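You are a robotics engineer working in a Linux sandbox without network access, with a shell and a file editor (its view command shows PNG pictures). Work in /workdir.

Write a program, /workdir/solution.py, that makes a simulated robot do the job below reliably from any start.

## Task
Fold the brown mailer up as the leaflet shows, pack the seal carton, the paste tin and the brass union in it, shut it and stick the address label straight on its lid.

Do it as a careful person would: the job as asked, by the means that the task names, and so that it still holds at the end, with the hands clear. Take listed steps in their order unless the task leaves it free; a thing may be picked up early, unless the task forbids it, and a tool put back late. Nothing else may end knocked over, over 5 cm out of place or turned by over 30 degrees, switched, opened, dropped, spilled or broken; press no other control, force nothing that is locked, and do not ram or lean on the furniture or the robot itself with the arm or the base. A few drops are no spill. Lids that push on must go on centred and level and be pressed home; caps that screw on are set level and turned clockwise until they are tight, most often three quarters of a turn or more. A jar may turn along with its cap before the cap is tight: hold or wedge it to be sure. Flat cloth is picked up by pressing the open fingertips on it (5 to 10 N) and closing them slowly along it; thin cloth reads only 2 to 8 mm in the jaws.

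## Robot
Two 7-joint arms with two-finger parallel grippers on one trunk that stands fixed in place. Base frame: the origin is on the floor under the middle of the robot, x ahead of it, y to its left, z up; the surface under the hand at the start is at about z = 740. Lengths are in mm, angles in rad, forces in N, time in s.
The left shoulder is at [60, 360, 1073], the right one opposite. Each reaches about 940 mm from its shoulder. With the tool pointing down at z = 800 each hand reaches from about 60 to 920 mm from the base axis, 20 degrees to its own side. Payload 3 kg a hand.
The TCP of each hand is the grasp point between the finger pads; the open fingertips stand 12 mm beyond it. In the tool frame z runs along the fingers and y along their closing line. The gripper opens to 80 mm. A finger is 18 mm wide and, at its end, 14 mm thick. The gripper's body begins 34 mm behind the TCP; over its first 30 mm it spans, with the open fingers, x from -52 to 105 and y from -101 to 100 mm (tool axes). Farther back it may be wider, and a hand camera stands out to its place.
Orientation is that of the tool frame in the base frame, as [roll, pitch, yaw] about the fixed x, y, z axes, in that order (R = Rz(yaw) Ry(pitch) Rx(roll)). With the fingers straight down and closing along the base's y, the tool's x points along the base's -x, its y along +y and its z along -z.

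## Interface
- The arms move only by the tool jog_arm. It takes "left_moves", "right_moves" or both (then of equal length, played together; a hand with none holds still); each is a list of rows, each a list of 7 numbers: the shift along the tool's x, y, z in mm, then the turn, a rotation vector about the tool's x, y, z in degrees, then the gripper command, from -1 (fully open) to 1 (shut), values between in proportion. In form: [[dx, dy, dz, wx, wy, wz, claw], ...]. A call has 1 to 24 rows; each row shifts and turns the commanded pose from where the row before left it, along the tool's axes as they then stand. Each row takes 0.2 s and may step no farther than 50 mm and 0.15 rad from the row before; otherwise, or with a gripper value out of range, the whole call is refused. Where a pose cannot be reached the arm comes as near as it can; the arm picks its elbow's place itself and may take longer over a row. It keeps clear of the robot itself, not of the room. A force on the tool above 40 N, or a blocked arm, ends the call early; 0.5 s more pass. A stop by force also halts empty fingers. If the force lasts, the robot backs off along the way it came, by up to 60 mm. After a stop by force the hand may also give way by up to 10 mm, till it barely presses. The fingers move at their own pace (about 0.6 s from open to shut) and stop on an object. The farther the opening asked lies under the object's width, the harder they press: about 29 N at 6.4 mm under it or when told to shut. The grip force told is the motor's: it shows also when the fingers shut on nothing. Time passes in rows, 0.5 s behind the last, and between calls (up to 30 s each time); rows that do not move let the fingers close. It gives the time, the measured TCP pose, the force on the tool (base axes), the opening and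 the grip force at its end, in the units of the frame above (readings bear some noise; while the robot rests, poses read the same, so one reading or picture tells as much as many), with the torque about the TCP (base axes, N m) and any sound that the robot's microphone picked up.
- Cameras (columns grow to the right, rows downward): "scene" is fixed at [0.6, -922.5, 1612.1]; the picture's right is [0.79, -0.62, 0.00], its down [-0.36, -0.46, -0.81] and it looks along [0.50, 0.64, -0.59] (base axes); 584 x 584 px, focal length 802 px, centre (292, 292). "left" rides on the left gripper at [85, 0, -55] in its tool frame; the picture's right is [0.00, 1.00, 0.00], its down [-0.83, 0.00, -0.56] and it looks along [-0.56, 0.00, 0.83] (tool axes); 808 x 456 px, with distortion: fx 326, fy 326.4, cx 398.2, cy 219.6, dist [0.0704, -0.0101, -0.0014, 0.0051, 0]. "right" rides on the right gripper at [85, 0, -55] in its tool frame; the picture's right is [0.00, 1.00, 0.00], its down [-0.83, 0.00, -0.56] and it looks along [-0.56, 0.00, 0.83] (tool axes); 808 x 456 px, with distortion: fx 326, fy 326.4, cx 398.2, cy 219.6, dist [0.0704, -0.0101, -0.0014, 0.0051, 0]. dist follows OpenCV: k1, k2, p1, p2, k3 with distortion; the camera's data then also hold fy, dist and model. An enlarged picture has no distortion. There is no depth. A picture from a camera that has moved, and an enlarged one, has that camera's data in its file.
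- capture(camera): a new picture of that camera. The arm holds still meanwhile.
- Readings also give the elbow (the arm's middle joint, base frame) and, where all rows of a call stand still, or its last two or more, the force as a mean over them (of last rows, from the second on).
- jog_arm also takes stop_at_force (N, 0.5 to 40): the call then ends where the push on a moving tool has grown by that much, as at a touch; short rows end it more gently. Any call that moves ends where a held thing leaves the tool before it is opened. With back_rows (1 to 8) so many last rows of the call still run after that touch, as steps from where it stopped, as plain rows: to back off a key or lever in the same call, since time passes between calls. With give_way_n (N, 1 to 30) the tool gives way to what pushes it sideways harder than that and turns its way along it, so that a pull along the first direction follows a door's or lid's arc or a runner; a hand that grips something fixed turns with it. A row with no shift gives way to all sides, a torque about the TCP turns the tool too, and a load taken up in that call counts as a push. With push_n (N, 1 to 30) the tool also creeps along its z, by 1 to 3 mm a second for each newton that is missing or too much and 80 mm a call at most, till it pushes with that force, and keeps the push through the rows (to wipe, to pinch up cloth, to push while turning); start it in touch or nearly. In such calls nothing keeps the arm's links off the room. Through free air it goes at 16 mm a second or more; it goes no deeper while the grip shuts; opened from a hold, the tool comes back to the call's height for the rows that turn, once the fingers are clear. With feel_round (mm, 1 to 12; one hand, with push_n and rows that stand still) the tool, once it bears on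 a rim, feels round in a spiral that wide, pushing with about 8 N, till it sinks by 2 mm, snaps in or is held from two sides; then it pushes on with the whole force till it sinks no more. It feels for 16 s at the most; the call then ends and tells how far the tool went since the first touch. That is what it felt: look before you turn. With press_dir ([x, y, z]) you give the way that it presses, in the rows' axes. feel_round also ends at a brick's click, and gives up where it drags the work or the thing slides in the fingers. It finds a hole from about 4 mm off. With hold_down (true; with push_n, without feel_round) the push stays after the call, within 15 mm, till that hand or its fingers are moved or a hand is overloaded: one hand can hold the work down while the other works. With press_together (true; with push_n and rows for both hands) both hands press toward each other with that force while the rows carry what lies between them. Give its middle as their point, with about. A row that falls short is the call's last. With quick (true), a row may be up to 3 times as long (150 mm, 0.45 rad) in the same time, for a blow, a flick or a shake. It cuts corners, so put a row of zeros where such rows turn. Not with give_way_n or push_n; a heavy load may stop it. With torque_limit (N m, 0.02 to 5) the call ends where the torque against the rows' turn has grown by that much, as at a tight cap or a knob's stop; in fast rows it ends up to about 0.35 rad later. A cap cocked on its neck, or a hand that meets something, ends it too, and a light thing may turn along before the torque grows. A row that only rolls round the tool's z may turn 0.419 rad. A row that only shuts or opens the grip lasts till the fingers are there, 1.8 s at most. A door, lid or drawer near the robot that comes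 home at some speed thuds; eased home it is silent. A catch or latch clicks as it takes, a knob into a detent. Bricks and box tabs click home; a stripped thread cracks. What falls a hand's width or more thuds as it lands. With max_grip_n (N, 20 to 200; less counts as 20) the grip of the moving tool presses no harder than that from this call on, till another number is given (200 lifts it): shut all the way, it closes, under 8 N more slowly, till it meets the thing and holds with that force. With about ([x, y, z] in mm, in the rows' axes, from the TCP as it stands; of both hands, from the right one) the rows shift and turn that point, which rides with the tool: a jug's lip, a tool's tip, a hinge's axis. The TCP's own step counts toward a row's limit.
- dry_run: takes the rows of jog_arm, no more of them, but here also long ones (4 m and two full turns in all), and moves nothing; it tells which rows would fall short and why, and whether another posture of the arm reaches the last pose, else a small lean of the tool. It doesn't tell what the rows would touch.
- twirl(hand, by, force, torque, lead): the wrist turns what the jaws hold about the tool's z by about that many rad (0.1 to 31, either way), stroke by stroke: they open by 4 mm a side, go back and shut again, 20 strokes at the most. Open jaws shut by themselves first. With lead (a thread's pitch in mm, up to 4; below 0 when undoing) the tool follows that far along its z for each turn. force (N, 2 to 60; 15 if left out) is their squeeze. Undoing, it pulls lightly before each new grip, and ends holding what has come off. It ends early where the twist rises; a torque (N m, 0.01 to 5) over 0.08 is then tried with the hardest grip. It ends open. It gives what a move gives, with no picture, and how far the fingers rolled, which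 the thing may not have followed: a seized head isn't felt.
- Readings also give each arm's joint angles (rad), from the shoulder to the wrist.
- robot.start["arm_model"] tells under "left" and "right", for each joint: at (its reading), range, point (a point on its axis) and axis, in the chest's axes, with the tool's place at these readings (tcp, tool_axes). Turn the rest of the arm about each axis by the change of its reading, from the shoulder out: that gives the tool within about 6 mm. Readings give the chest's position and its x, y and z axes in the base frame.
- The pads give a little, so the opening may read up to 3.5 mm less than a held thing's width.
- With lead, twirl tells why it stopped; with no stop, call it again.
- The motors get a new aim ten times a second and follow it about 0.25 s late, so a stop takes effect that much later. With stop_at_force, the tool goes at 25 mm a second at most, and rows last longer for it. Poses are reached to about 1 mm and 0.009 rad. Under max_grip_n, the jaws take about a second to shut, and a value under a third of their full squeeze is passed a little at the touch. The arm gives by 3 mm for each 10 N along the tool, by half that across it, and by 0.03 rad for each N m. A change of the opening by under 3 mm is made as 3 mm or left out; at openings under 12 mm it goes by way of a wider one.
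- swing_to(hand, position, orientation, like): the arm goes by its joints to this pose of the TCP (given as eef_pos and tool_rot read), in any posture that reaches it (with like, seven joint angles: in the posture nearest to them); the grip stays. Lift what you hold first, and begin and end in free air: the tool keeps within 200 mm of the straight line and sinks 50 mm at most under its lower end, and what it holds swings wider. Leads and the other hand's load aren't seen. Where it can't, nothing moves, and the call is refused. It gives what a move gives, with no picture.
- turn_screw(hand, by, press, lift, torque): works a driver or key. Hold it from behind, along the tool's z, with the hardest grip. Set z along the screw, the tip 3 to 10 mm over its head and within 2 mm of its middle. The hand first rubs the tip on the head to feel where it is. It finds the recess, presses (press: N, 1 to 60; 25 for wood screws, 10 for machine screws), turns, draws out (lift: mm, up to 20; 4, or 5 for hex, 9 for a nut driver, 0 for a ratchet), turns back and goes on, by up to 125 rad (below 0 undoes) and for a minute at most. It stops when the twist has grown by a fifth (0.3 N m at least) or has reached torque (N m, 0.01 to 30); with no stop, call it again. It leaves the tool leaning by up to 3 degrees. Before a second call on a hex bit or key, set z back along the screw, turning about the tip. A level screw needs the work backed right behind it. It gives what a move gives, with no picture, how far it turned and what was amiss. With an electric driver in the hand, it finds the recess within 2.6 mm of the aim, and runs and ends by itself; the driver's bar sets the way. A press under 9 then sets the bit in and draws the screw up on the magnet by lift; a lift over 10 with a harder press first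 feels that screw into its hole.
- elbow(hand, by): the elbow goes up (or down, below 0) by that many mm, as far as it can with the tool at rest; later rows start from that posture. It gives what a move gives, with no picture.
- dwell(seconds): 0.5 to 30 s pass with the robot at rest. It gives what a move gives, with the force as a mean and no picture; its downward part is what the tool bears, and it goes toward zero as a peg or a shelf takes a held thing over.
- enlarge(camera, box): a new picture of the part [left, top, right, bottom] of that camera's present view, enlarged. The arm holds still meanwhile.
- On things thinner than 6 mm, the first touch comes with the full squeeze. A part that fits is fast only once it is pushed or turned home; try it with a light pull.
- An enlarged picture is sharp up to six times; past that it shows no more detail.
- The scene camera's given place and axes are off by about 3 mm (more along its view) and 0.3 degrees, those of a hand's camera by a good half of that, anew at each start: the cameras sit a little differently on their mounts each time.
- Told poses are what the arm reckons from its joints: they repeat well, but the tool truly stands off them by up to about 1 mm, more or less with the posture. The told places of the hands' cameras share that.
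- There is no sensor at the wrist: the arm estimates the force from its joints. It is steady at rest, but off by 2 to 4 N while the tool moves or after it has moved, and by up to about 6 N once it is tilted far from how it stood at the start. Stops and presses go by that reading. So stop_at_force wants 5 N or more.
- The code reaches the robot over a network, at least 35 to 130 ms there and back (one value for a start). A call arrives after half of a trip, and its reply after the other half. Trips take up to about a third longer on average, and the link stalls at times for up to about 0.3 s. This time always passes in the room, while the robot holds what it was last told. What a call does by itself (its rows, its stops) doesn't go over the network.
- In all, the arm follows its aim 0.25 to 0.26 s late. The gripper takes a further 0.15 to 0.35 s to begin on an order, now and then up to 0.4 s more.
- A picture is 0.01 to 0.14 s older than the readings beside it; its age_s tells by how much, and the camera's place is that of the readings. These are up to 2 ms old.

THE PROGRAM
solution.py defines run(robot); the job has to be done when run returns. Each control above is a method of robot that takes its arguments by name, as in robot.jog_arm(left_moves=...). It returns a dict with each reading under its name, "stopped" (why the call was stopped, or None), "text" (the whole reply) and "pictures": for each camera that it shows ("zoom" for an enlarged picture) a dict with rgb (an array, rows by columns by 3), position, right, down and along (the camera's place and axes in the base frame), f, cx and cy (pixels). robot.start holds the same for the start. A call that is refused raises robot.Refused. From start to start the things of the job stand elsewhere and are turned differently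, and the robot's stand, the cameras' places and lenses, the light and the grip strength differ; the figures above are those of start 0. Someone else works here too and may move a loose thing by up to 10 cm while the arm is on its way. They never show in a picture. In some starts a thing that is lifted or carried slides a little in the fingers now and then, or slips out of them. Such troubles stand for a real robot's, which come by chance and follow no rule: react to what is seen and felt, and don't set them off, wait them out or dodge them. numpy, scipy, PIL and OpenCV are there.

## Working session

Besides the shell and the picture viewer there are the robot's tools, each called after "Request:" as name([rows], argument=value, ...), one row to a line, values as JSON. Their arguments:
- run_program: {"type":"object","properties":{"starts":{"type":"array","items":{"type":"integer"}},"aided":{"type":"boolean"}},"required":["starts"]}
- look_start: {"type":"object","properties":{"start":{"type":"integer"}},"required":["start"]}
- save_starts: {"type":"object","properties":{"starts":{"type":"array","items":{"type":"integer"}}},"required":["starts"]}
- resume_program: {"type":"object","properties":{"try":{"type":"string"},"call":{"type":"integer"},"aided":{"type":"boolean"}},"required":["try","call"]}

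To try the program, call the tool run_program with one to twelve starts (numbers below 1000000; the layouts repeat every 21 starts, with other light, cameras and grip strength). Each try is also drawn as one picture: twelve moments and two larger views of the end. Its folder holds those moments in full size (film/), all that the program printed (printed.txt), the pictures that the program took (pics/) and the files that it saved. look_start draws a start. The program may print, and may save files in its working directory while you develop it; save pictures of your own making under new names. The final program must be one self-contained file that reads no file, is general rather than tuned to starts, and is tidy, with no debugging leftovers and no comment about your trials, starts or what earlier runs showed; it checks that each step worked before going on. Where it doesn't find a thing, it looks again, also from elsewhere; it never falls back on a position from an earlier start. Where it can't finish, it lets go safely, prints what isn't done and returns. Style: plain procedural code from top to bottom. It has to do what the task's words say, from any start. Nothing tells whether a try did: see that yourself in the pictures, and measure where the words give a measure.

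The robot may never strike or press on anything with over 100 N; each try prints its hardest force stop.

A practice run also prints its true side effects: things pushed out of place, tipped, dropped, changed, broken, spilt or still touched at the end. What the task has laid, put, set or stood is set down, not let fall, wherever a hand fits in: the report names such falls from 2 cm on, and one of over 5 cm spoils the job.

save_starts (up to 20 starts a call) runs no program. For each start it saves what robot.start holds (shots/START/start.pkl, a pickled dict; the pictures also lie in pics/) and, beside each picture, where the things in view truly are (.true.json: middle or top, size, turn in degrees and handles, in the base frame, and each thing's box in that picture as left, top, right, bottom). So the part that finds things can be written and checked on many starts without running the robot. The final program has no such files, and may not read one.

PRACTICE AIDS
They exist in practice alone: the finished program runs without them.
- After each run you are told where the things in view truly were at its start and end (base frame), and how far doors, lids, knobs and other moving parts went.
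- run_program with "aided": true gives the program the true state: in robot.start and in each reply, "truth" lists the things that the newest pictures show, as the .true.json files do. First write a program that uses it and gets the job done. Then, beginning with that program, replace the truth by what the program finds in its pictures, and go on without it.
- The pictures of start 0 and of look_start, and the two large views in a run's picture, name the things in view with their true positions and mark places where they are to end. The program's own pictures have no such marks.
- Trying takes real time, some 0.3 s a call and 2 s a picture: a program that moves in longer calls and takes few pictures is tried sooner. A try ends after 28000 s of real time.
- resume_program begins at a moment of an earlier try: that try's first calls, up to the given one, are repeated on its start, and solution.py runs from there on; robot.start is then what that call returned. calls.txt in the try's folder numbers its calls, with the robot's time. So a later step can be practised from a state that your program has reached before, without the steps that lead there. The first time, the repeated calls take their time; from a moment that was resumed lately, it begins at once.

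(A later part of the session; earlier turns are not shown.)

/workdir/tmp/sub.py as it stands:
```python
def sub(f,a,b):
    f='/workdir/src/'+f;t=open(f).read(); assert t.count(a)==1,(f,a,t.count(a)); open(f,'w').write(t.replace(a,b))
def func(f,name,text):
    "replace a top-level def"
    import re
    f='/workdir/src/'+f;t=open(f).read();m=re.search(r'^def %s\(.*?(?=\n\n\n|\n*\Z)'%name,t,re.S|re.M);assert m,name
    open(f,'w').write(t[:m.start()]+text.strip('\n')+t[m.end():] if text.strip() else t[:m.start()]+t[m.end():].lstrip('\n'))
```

Request:
run_program(starts=[0,12,15], aided=true)

```text
start 0: the program crashed; ended at 191 s after 141 calls; force stops 1, the hardest at 40 N; side effects: spk mailer is still touched; picture: runs/059_start0/film.png
truly, at the start (base frame, mm): brown mailer middle [615.0, 38.0, 741.0], turned 151.0 degrees; seal carton middle [514.0, 244.0, 748.0], turned -179.0 degrees; brown mailer inside top [613.0, 34.0, 743.0], turned 151.0 degrees; paste tin middle [788.0, 240.0, 748.0], turned -9.0 degrees; brass union middle [579.0, 282.0, 748.0], turned -79.0 degrees; address label middle [790.0, -362.0, 815.0], turned -81.0 degrees; brown mailer left lid wing middle [625.0, -156.0, 741.0], turned to 0.0 degrees (shut 90.0, open 0.0); brown mailer tuck flap middle [498.0, -173.0, 741.0], turned to -0.0 degrees (shut 90.0, open 0.0); brown mailer lid middle [535.0, -105.0, 741.0], turned to -0.0 degrees (shut 90.0, open 0.0); brown mailer left back ear middle [674.0, -88.0, 741.0], turned to 0.0 degrees (shut 90.0, open 0.0); brown mailer back wall middle [574.0, -34.0, 741.0], turned to -0.0 degrees (shut 90.0, open 0.0); brown mailer left outer wall middle [722.0, -22.0, 741.0], turned to -0.0 degrees (shut 90.0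, open 0.0); brown mailer left wall top middle [750.0, -37.0, 741.0], turned to 0.0 degrees (shut 90.0, open 0.0); brown mailer right lid wing middle [445.0, -55.0, 741.0], turned to 0.0 degrees (shut 90.0, open 0.0); brown mailer left inner wall middle [778.0, -53.0, 741.0], turned to 0.0 degrees (shut 90.0, open 0.0); label feeder middle [835.0, -355.0, 777.0], turned -81.0 degrees
truly, at the end (base frame, mm): brown mailer middle [482.0, 150.0, 741.0], turned -118.0 degrees; seal carton middle [724.0, 367.0, 748.0], turned -180.0 degrees; brown mailer inside top [485.0, 148.0, 743.0], turned -118.0 degrees; paste tin middle [829.0, 366.0, 749.0], turned -9.0 degrees; address label middle [790.0, -362.0, 815.0], turned -81.0 degrees; brown mailer back wall middle [554.0, 111.0, 741.0], turned to -0.0 degrees (shut 90.0, open 0.0); brown mailer left back ear middle [607.0, 211.0, 742.0], turned to 0.1 degrees (shut 90.0, open 0.0); brown mailer lid middle [625.0, 72.0, 742.0], turned to 0.0 degrees (shut 90.0, open 0.0); brown mailer right back ear middle [499.0, 12.0, 742.0], turned to 0.1 degrees (shut 90.0, open 0.0); brown mailer front wall middle [409.0, 189.0, 742.0], turned to 0.0 degrees (shut 90.0, open 0.0); brown mailer left outer wall middle [540.0, 258.0, 742.0], turned to 0.0 degrees (shut 90.0, open 0.0); brown mailer right outer wall middle [423.0, 42.0, 742.0], turned to 0.0 degrees (shut 90.0, open 0.0); brown mailer left lid wing middle [675.0, 163.0, 742.0], turned to 0.0 degrees (shut 90.0, open 0.0); brown mailer left wall top middle [555.0, 286.0, 742.0], turned to -0.0 degrees (shut 90.0, open 0.0); brown mailer right lid wing middle [576.0, -19.0, 742.0], turned to 0.0 degrees (shut 90.0, open 0.0); brown mailer right wall top middle [408.0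, 14.0, 742.0], turned to -0.0 degrees (shut 90.0, open 0.0)
truly, parts that move: brown mailer left lid wing turns from 90 (shut) to 0 (open) degrees: 0 at the start, 0 to 0 on the way, 0 at the end; brown mailer tuck flap turns from 90 (shut) to 0 (open) degrees: -0 at the start, -0 to -0 on the way, 0 at the end; brown mailer lid turns from 90 (shut) to 0 (open) degrees: -0 at the start, -0 to -0 on the way, 0 at the end; brown mailer left back ear turns from 90 (shut) to 0 (open) degrees: 0 at the start, 0 to 0.1 on the way, 0.1 at the end; brown mailer back wall turns from 90 (shut) to 0 (open) degrees: -0 at the start, -0 to -0 on the way, -0 at the end; brown mailer left outer wall turns from 90 (shut) to 0 (open) degrees: -0 at the start, -0 to -0 on the way, 0 at the end; brown mailer left wall top turns from 90 (shut) to 0 (open) degrees: 0 at the start, 0 to 0 on the way, -0 at the end; brown mailer right lid wing turns from 90 (shut) to 0 (open) degrees: 0 at the start, 0 to 0 on the way, 0 at the end
 787. -364.    8.] err [-3.3 -2.4 -0.6] 0.00 
  seal carton t=24 [515. 245. 180.] err [ 1.   0.7 -0.7] 0.66 
  paste tin t=24 [789. 239.   4.] err [ 0.9 -1.4  0. ] 0.46 
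  brass union t=24 [579. 282.  99.] err [-0.3  0.3 -1.7] 0.32 
  blank t=24 [614.  37. 151.] err [-0.8 -1.3 -0.1] 0.97 
  label t=24 [ 790. -363.    8.] err [-0.  -1.1 -0.8] 0.95 
428.0 {1: array([ 2.1, -0.9, -0.3]), -1: array([1.3, 0.5, 0.2])}
  seal carton t=34 [514. 243. 180.] err [-0.3 -0.8 -1.2] 0.81 
  paste tin t=34 [793. 237. -88.] err [ 5.3 -3.3 -0. ] 0.89 
  brass union t=34 [580. 280. 100.] err [ 0.8 -1.6 -1.3] 0.78 
  grip t=41 seal carton 40 38.8
  seal carton t=50 [727. 366. 180.] err [ 2.8 -1.1 -0.1] 0.91 
  paste tin t=50 [790. 237.  17.] err [ 1.9 -3.1  0. ] 0.88 
  brass union t=50 [578. 281.  99.] err [-0.5 -1.1 -1.7] 0.64 
  grip t=56 brass union 46 45.5
  seal carton t=67 [736. 377.  90.] err [ 11.6  10.3 -89.7] 0.88 
  paste tin t=67 [789. 239.  -9.] err [ 0.8 -1.1  0. ] 0.86 
  grip t=72 paste tin 49 48.0
== parked: call 64 t=79 v11
  blank t=89 [614.  39. 151.] err [-0.5  0.9 -0.1] 0.96 
  blank t=116 [579. 150. 150.] err [-0.6  0.4 -0.3] 0.97 
  blank t=140 [568. 187. 150.] err [-0.2  0.7 -0.1] 0.97 
  blank t=178 [480. 150. 241.] err [-0.1  1.  -0.7] 0.97 
  !! right t=191 stopped in row 2 (right hand): the force on the tool passed its limit at 40 N (the reading err [-32.4 -29.1  -5.1] [] [ 0.7  0.8  0.1  1.7 -0.1  0.6  0.9]
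Traceback (most recent call last):
  File "solution.py", line 1154, in run
    survey(); print(S.edge, S.mount); park_goods(); checkpoint("parked"); square_blank(); checkpoint("square")
                                                                          ~~~~~~~~~~~~^^
  File "solution.py", line 673, in square_blank
    slide_blank(shift)
    ~~~~~~~~~~~^^^^^^^
  File "solution.py", line 635, in slide_blank
    move(1, (S.aim[1][0] + [*way, 0],), step=10, push_n=10)
    ~~~~^^^^^^^^^^^^^^^^^^^^^^^^^^^^^^^^^^^^^^^^^^^^^^^^^^^
  File "solution.py", line 94, in move
    raise Stopped(reply["stopped"] or "the %s hand did not reach its pose" % HAND[s])
<run_path>.Stopped: stopped in row 2 (right hand): the force on the tool passed its limit at 40 N (the readings are from after the stop); the commanded pose is now the measured one

start 12: the program crashed; ended at 111 s after 80 calls; force stops 1, the hardest at 40 N; side effects: spk mailer is still touched; picture: runs/059_start12/film.png
truly, at the start (base frame, mm): brown mailer middle [631.0, -132.0, 741.0], turned 96.0 degrees; seal carton middle [495.0, 158.0, 748.0], turned 77.0 degrees; brown mailer inside top [627.0, -133.0, 743.0], turned 96.0 degrees; paste tin middle [661.0, 274.0, 748.0], turned -25.0 degrees; brass union middle [754.0, 260.0, 748.0], turned -170.0 degrees; address label middle [735.0, -439.0, 815.0], turned -68.0 degrees; brown mailer right inner wall middle [612.0, 53.0, 741.0], turned to 0.0 degrees (shut 90.0, open 0.0); brown mailer left lid wing middle [479.0, -252.0, 741.0], turned to 0.0 degrees (shut 90.0, open 0.0); brown mailer left back ear middle [562.0, -253.0, 741.0], turned to 0.0 degrees (shut 90.0, open 0.0); brown mailer lid middle [469.0, -149.0, 741.0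], turned to -0.0 degrees (shut 90.0, open 0.0); brown mailer back wall middle [549.0, -141.0, 741.0], turned to -0.0 degrees (shut 90.0, open 0.0); brown mailer right wall top middle [615.0, 22.0, 741.0], turned to 0.0 degrees (shut 90.0, open 0.0); brown mailer left outer wall middle [644.0, -254.0, 741.0], turned to -0.0 degrees (shut 90.0, open 0.0); brown mailer left wall top middle [647.0, -286.0, 741.0], turned to 0.0 degrees (shut 90.0, open 0.0); brown mailer tuck flap middle [392.0, -157.0, 741.0], turned to -0.0 degrees (shut 90.0, open 0.0); brown mailer right outer wall middle [619.0, -10.0, 741.0], turned to -0.0 degrees (shut 90.0, open 0.0)
truly, at the end (base frame, mm): brown mailer middle [625.0, -89.0, 741.0], turned 96.0 degrees; brown mailer inside top [621.0, -90.0, 743.0], turned 96.0 degrees; brass union middle [829.0, 365.0, 748.0], turned -169.0 degrees; address label middle [735.0, -439.0, 815.0], turned -68.0 degrees; brown mailer back wall middle [543.0, -98.0, 742.0], turned to 0.0 degrees (shut 90.0, open 0.0); brown mailer right back ear middle [532.0, 15.0, 742.0], turned to 0.0 degrees (shut 90.0, open 0.0); brown mailer right outer wall middle [612.0, 33.0, 742.0], turned to 0.0 degrees (shut 90.0, open 0.0); brown mailer right wall top middle [608.0, 65.0, 742.0], turned to 0.0 degrees (shut 90.0, open 0.0); brown mailer lid middle [462.0, -107.0, 741.0], turned to -0.0 degrees (shut 90.0, open 0.0); brown mailer right lid wing middle [451.0, -4.0, 742.0], turned to 0.0 degrees (shut 90.0, open 0.0); brown mailer front wall middle [707.0, -80.0, 742.0], turned to 0.0 degrees (shut 90.0, open 0.0); brown mailer right front ear middle [693.0, 32.0, 742.0], turned to 0.0 degrees (shut 90.0, open 0.0); brown mailer right inner wall middle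 [605.0, 96.0, 742.0], turned to 0.0 degrees (shut 90.0, open 0.0); brown mailer left back ear middle [557.0, -211.0, 742.0], turned to 0.1 degrees (shut 90.0, open 0.0); brown mailer left outer wall middle [638.0, -211.0, 742.0], turned to 0.0 degrees (shut 90.0, open 0.0); brown mailer left lid wing middle [473.0, -210.0, 742.0], turned to 0.0 degrees (shut 90.0, open 0.0)
truly, parts that move: brown mailer right inner wall turns from 90 (shut) to 0 (open) degrees: 0 at the start, 0 to 0 on the way, 0 at the end; brown mailer left lid wing turns from 90 (shut) to 0 (open) degrees: 0 at the start, 0 to 0 on the way, 0 at the end; brown mailer left back ear turns from 90 (shut) to 0 (open) degrees: 0 at the start, 0 to 0.1 on the way, 0.1 at the end; brown mailer lid turns from 90 (shut) to 0 (open) degrees: -0 at the start, -0 to -0 on the way, -0 at the end; brown mailer back wall turns from 90 (shut) to 0 (open) degrees: -0 at the start, -0 to -0 on the way, 0 at the end; brown mailer right wall top turns from 90 (shut) to 0 (open) degrees: 0 at the start, 0 to 0 on the way, 0 at the end; brown mailer left outer wall turns from 90 (shut) to 0 (open) degrees: -0 at the start, -0 to -0 on the way, 0 at the end; brown mailer left wall top turns from 90 (shut) to 0 (open) degrees: 0 at the start, 0 to 0 on the way, 0 at the end
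.  77.] err [ 0.7  0.2 -0. ] 0.81 
  paste tin t=14 [662. 274.  -6.] err [0.8 0.3 0. ] 0.45 
  brass union t=14 [757. 260.  11.] err [ 3.  -0.2  1.3] 0.32 
  blank t=14 [ 632. -133.   96.] err [ 0.8 -1.3 -0.2] 0.97 
  label t=14 [439. 433. 161.] err [-296.2  872.4  139.3] 0.64 
  seal carton t=24 [496. 158.  77.] err [ 0.7  0.2 -0. ] 0.81 
  paste tin t=24 [661. 275. -19.] err [-0.2  0.8  0. ] 0.17 
  brass union t=24 [755. 260.  11.] err [0.9 0.2 0.9] 0.29 
  blank t=24 [ 632. -133.   96.] err [ 0.6 -1.2 -0.2] 0.97 
  label t=24 [ 735. -441.   22.] err [-0.3 -2.1 -0. ] 0.94 
428.0 {1: array([ 1.9, -0.9, -1.6]), -1: array([-0.6,  2.4,  1.6])}
  seal carton t=35 [496. 159.  77.] err [0.7 0.6 0. ] 0.86 
  grip t=41 seal carton 60 58.2
  seal carton t=53 [726. 367.  77.] err [1.1 0.8 0.1] 0.94 
  paste tin t=53 [661. 275.   9.] err [0.1 1.2 0. ] 0.72 
  brass union t=53 [755. 261.   9.] err [ 1.4  1.  -0.9] 0.72 
  grip t=60 paste tin 49 48.0
  seal carton t=70 [725. 366.  77.] err [-0.1  0.3  0. ] 0.76 
  paste tin t=70 [759. 262.   6.] err [  35.  -223.2    0. ] -0.26 
  brass union t=70 [755. 261.  10.] err [0.7 0.6 0.3] 0.72 
  grip t=77 brass union 20 18.6
== parked: call 64 t=84 v11
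  blank t=95 [ 633. -131.   96.] err [ 1.7  0.9 -0.1] 0.97 
  !! right t=111 stopped in row 11 (right hand): the force on the tool passed its limit at 40 N (the readin err [  15.4 -101.    -4.9] [] [ 0.4  0.7  0.1  2.  -0.2  0.5  0.6]
Traceback (most recent call last):
  File "solution.py", line 1154, in run
    survey(); print(S.edge, S.mount); park_goods(); checkpoint("parked"); square_blank(); checkpoint("square")
                                                                          ~~~~~~~~~~~~^^
  File "solution.py", line 673, in square_blank
    slide_blank(shift)
    ~~~~~~~~~~~^^^^^^^
  File "solution.py", line 635, in slide_blank
    move(1, (S.aim[1][0] + [*way, 0],), step=10, push_n=10)
    ~~~~^^^^^^^^^^^^^^^^^^^^^^^^^^^^^^^^^^^^^^^^^^^^^^^^^^^
  File "solution.py", line 94, in move
    raise Stopped(reply["stopped"] or "the %s hand did not reach its pose" % HAND[s])
<run_path>.Stopped: stopped in row 11 (right hand): the force on the tool passed its limit at 40 N (the readings are from after the stop); the commanded pose is now the measured one

start 15: the program crashed; ended at 178 s after 124 calls; force stops 1, the hardest at 91 N; side effects: none; picture: runs/059_start15/film.png
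truly, at the start (base frame, mm): brown mailer middle [652.0, -99.0, 741.0], turned -1.0 degrees; seal carton middle [858.0, 158.0, 748.0], turned 73.0 degrees; brown mailer inside top [652.0, -95.0, 743.0], turned -1.0 degrees; paste tin middle [510.0, 237.0, 748.0], turned 138.0 degrees; brass union middle [712.0, 218.0, 748.0], turned 166.0 degrees; address label middle [592.0, -377.0, 815.0], turned -62.0 degrees; label feeder middle [632.0, -355.0, 777.0], turned -62.0 degrees; brown mailer front wall middle [650.0, -181.0, 741.0], turned to 0.0 degrees (shut 90.0, open 0.0); brown mailer left front ear middle [537.0, -177.0, 741.0], turned to -0.0 degrees (shut 90.0, open 0.0); brown mailer tuck flap middle [658.0, 142.0, 741.0], turned to -0.0 degrees (shut 90.0, open 0.0); brown mailer left outer wall middle [529.0, -96.0, 741.0], turned to -0.0 degrees (shut 90.0, open 0.0); brown mailer left lid wing middle [553.0, 68.0, 741.0], turned to 0.0 degrees (shut 90.0, open 0.0); brown mailer left wall top middle [497.0, -95.0, 741.0], turned to 0.0 degrees (shut 90.0, open 0.0); brown mailer lid middle [656.0, 64.0, 741.0], turned to -0.0 degrees (shut 90.0, open 0.0); brown mailer right front ear middle [763.0, -183.0, 741.0], turned to -0.0 degrees (shut 90.0, open 0.0); brown mailer left inner wall middle [465.0, -94.0, 741.0], turned to 0.0 degrees (shut 90.0, open 0.0)
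truly, at the end (base frame, mm): brown mailer middle [540.0, 108.0, 742.0], turned -7.0 degrees; seal carton middle [723.0, 364.0, 748.0], turned 74.0 degrees; brown mailer inside top [540.0, 112.0, 743.0], turned -7.0 degrees; paste tin middle [723.0, 484.0, 749.0], turned 139.0 degrees; brass union middle [829.0, 364.0, 748.0], turned 166.0 degrees; address label middle [592.0, -377.0, 815.0], turned -62.0 degrees; brown mailer back wall middle [550.0, 190.0, 742.0], turned to 0.0 degrees (shut 90.0, open 0.0); brown mailer left lid wing middle [458.0, 284.0, 742.0], turned to 0.1 degrees (shut 90.0, open 0.0); brown mailer tuck flap middle [570.0, 347.0, 742.0], turned to -0.0 degrees (shut 90.0, open 0.0); brown mailer left back ear middle [438.0, 203.0, 742.0], turned to 0.0 degrees (shut 90.0, open 0.0); brown mailer lid middle [561.0, 270.0, 742.0], turned to -0.0 degrees (shut 90.0, open 0.0); brown mailer right back ear middle [662.0, 174.0, 742.0], turned to 0.0 degrees (shut 90.0, open 0.0); brown mailer front wall middle [529.0, 27.0, 742.0], turned to 0.0 degrees (shut 90.0, open 0.0); brown mailer left outer wall middle [418.0, 124.0, 742.0], turned to 0.0 degrees (shut 90.0, open 0.0); brown mailer right outer wall middle [661.0, 92.0, 742.0], turned to 0.0 degrees (shut 90.0, open 0.0); brown mailer left wall top middle [386.0, 128.0, 742.0], turned to 0.0 degrees (shut 90.0, open 0.0)
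truly, parts that move: brown mailer front wall turns from 90 (shut) to 0 (open) degrees: 0 at the start, 0 to 0 on the way, 0 at the end; brown mailer left front ear turns from 90 (shut) to 0 (open) degrees: -0 at the start, -0 to -0 on the way, 0 at the end; brown mailer tuck flap turns from 90 (shut) to 0 (open) degrees: -0 at the start, -0 to -0 on the way, -0 at the end; brown mailer left outer wall turns from 90 (shut) to 0 (open) degrees: -0 at the start, -0 to -0 on the way, 0 at the end; brown mailer left lid wing turns from 90 (shut) to 0 (open) degrees: 0 at the start, 0 to 0.1 on the way, 0.1 at the end; brown mailer left wall top turns from 90 (shut) to 0 (open) degrees: 0 at the start, 0 to 0 on the way, 0 at the end; brown mailer lid turns from 90 (shut) to 0 (open) degrees: -0 at the start, -0 to -0 on the way, -0 at the end; brown mailer right front ear turns from 90 (shut) to 0 (open) degrees: -0 at the start, -0 to -0 on the way, 0 at the end
-1.5,  1.8]), -1: array([-0.3,  0.4,  2.2])}
  paste tin t=25 [511. 237.  -5.] err [1.  0.1 0. ] 0.70 
  brass union t=25 [715. 219. 166.] err [2.6 0.7 0.1] 0.16 
  grip t=31 paste tin 49 47.7
  !! left t=34 stopped in row 6 (left hand): the held thing left the tool; the commanded pose is now the  err [-74.8 -45.   -0.1] [] [ 0.   0.6  0.1  2.  -0.1  0.5 -0.2]
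  seal carton t=40 [862. 159.  74.] err [3.7 1.5 1.1] 0.90 
  paste tin t=40 [584. 279. -18.] err [1.5 0.2 0. ] 0.24 
  seal carton t=44 [860. 159.  74.] err [2.  0.8 0.8] 0.92 
  grip t=50 seal carton 60 58.5
  seal carton t=60 [725. 366.  73.] err [ 1.7  1.5 -0.7] 0.87 
  paste tin t=60 [584. 279.   6.] err [1.9 0.5 0. ] 0.69 
  brass union t=60 [714. 219. 165.] err [ 2.2  0.9 -0.7] 0.36 
  grip t=67 paste tin 49 48.2
  seal carton t=78 [724. 365.  74.] err [0.8 1.1 0.2] 0.93 
  paste tin t=78 [719. 217.  -2.] err [  -4.3 -267.     0. ] -0.27 
  brass union t=78 [714. 218. 166.] err [2.  0.4 0.1] 0.70 
  grip t=84 brass union 20 18.5
== parked: call 69 t=93 v11
  blank t=102 [652. -98. 358.] err [ 0.3  0.5 -0.5] 0.95 
  blank t=131 [587.  21.  -1.] err [ 0.4  0.7 -0.1] 0.95 
  blank t=159 [541. 106.  -1.] err [ 0.6  0.4 -0.1] 0.96 
  !! left t=178 stopped in row 4 (left hand): the force on the tool passed its limit at 91 N (the readings err [-265.5  102.9   -7.1] [] [-0.2  0.4  0.1  2.6 -0.5  0.1 -1.3]
Traceback (most recent call last):
  File "solution.py", line 1154, in run
    survey(); print(S.edge, S.mount); park_goods(); checkpoint("parked"); square_blank(); checkpoint("square")
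                                                                          ~~~~~~~~~~~~^^
  File "solution.py", line 675, in square_blank
    turn_blank(turn)
    ~~~~~~~~~~^^^^^^
  File "solution.py", line 660, in turn_blank
    move(-1, *[(middle + T @ (contact - middle), T @ R) for T in turns], step=15, push_n=6)
    ~~~~^^^^^^^^^^^^^^^^^^^^^^^^^^^^^^^^^^^^^^^^^^^^^^^^^^^^^^^^^^^^^^^^^^^^^^^^^^^^^^^^^^^
  File "solution.py", line 94, in move
    raise Stopped(reply["stopped"] or "the %s hand did not reach its pose" % HAND[s])
<run_path>.Stopped: stopped in row 4 (left hand): the force on the tool passed its limit at 91 N (the readings are from after the stop); the commanded pose is now the measured one
```

```bash
cd /workdir
ls runs/054*/pics | head -30; tail -12 runs/054*/printed.txt | cut -c1-200; cat tmp/mont.py
```

```text
609_scene.json
609_scene.png
610_left.json
610_left.png
611_right.json
611_right.png
619_left.json
619_left.png
620_right.json
620_right.png
623_left.json
623_left.png
624_right.json
624_right.png
629_left.json
629_left.png
630_right.json
630_right.png
634_left.json
634_left.png
635_right.json
635_right.png
639_left.json
639_left.png
640_right.json
640_right.png
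646_left.json
646_left.png
647_right.json
647_right.png
pose [558.8 153. ] -92.4
grip t=756 [799.0, -233.0, 823.0] [54.0, 74.0, 0.0] -116.0 0 [815.0, 831.0] tip [ 777.5 -219.1  822.7] F [0.4 3.8 1.7] o 0.5 [ 1.   1.1 -1.   1.8 -0.6 -0.   0.2]
free t=761 [802.0, -234.0, 879.0] [54.0, 74.0, 0.0] -116.0 42 [855.0, 904.0] tip [ 786.4 -223.2  895.8] F [ 1.9  2.8 -0.4] o 0.5 [ 1.   0.9 -0.9  1.9 -0.7  0.   0.1]
low t=775 [564.0, 152.0, 811.0] [54.0, 74.0, 0.0] -92.0 10 [800.0, 821.0] tip [539.  154.9 813.3] F [2.1 2.7 1.6] o 0.5 [ 1.7  1.  -0.9  1.9 -0.6  0.2  0.3]
pinned t=781 [564.0, 151.0, 810.0] [54.0, 74.0, 0.0] -92.0 15 [799.0, 821.0] tip [539.3 154.5 813.8] F [1.6 2.5 1. ] o 0.5 [ 1.7  1.  -0.9  1.9 -0.6  0.2  0.3]
back t=786 [561.0, 151.0, 800.0] [54.0, 74.0, 0.0] -92.0 2 [799.0, 801.0] tip [511.2 155.5 815.4] F [1.9 3.2 2.3] o 11.7 [ 1.8  1.  -0.9  1.9 -0.6  0.2  0.4]
off t=794 [561.0, 151.0, 799.0] [54.0, 74.0, 0.0] -92.0 3 [797.0, 801.0] tip [486.  156.7 834.9] F [0.  2.7 2.1] o 11.7 [ 1.9  0.9 -1.   2.  -0.7  0.2  0.4]
pose [557.8 152.9] -92.4
smooth t=838 [563.0, 153.0, 799.0] [54.0, 74.0, 0.0] -92.0 3 [797.0, 801.0] tip [586.3 152.1 806.9] F [-0.5 -0.7 -1.5] o 25.5 [ 1.   0.9 -0.3  1.4  0.3  0.9  0.7]
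pose [559.6 154.4] -92.3
import sys,cv2,numpy as np,glob,os
# usage: mont.py out cols width files...
out=sys.argv[1];cols=int(sys.argv[2]);w=int(sys.argv[3]);fs=sys.argv[4:]
ims=[]
for f in fs:
    i=cv2.imread(f);i=cv2.resize(i,(w,int(i.shape[0]*w/i.shape[1])),interpolation=cv2.INTER_AREA)
    cv2.putText(i,os.path.basename(f)[:-4],(3,14),0,0.5,(0,255,255),1);ims.append(i)
R=[]
for k in range(0,len(ims),cols):
    r=ims[k:k+cols];h=max(i.shape[0] for i in r)
    r=[np.vstack([i,np.zeros((h-i.shape[0],w,3),np.uint8)]) for i in r]+[np.zeros((h,w,3),np.uint8)]*(cols-len(r))
    R.append(np.hstack(r))
cv2.imwrite(out,np.vstack(R))
```

```bash
cd /workdir; cd runs/054*/pics; python3 /workdir/tmp/mont.py /workdir/tmp/a.png 2 540 620_right.png 624_right.png 630_right.png $(ls *_right.png | tail -1)
```

```text
(no output)
```

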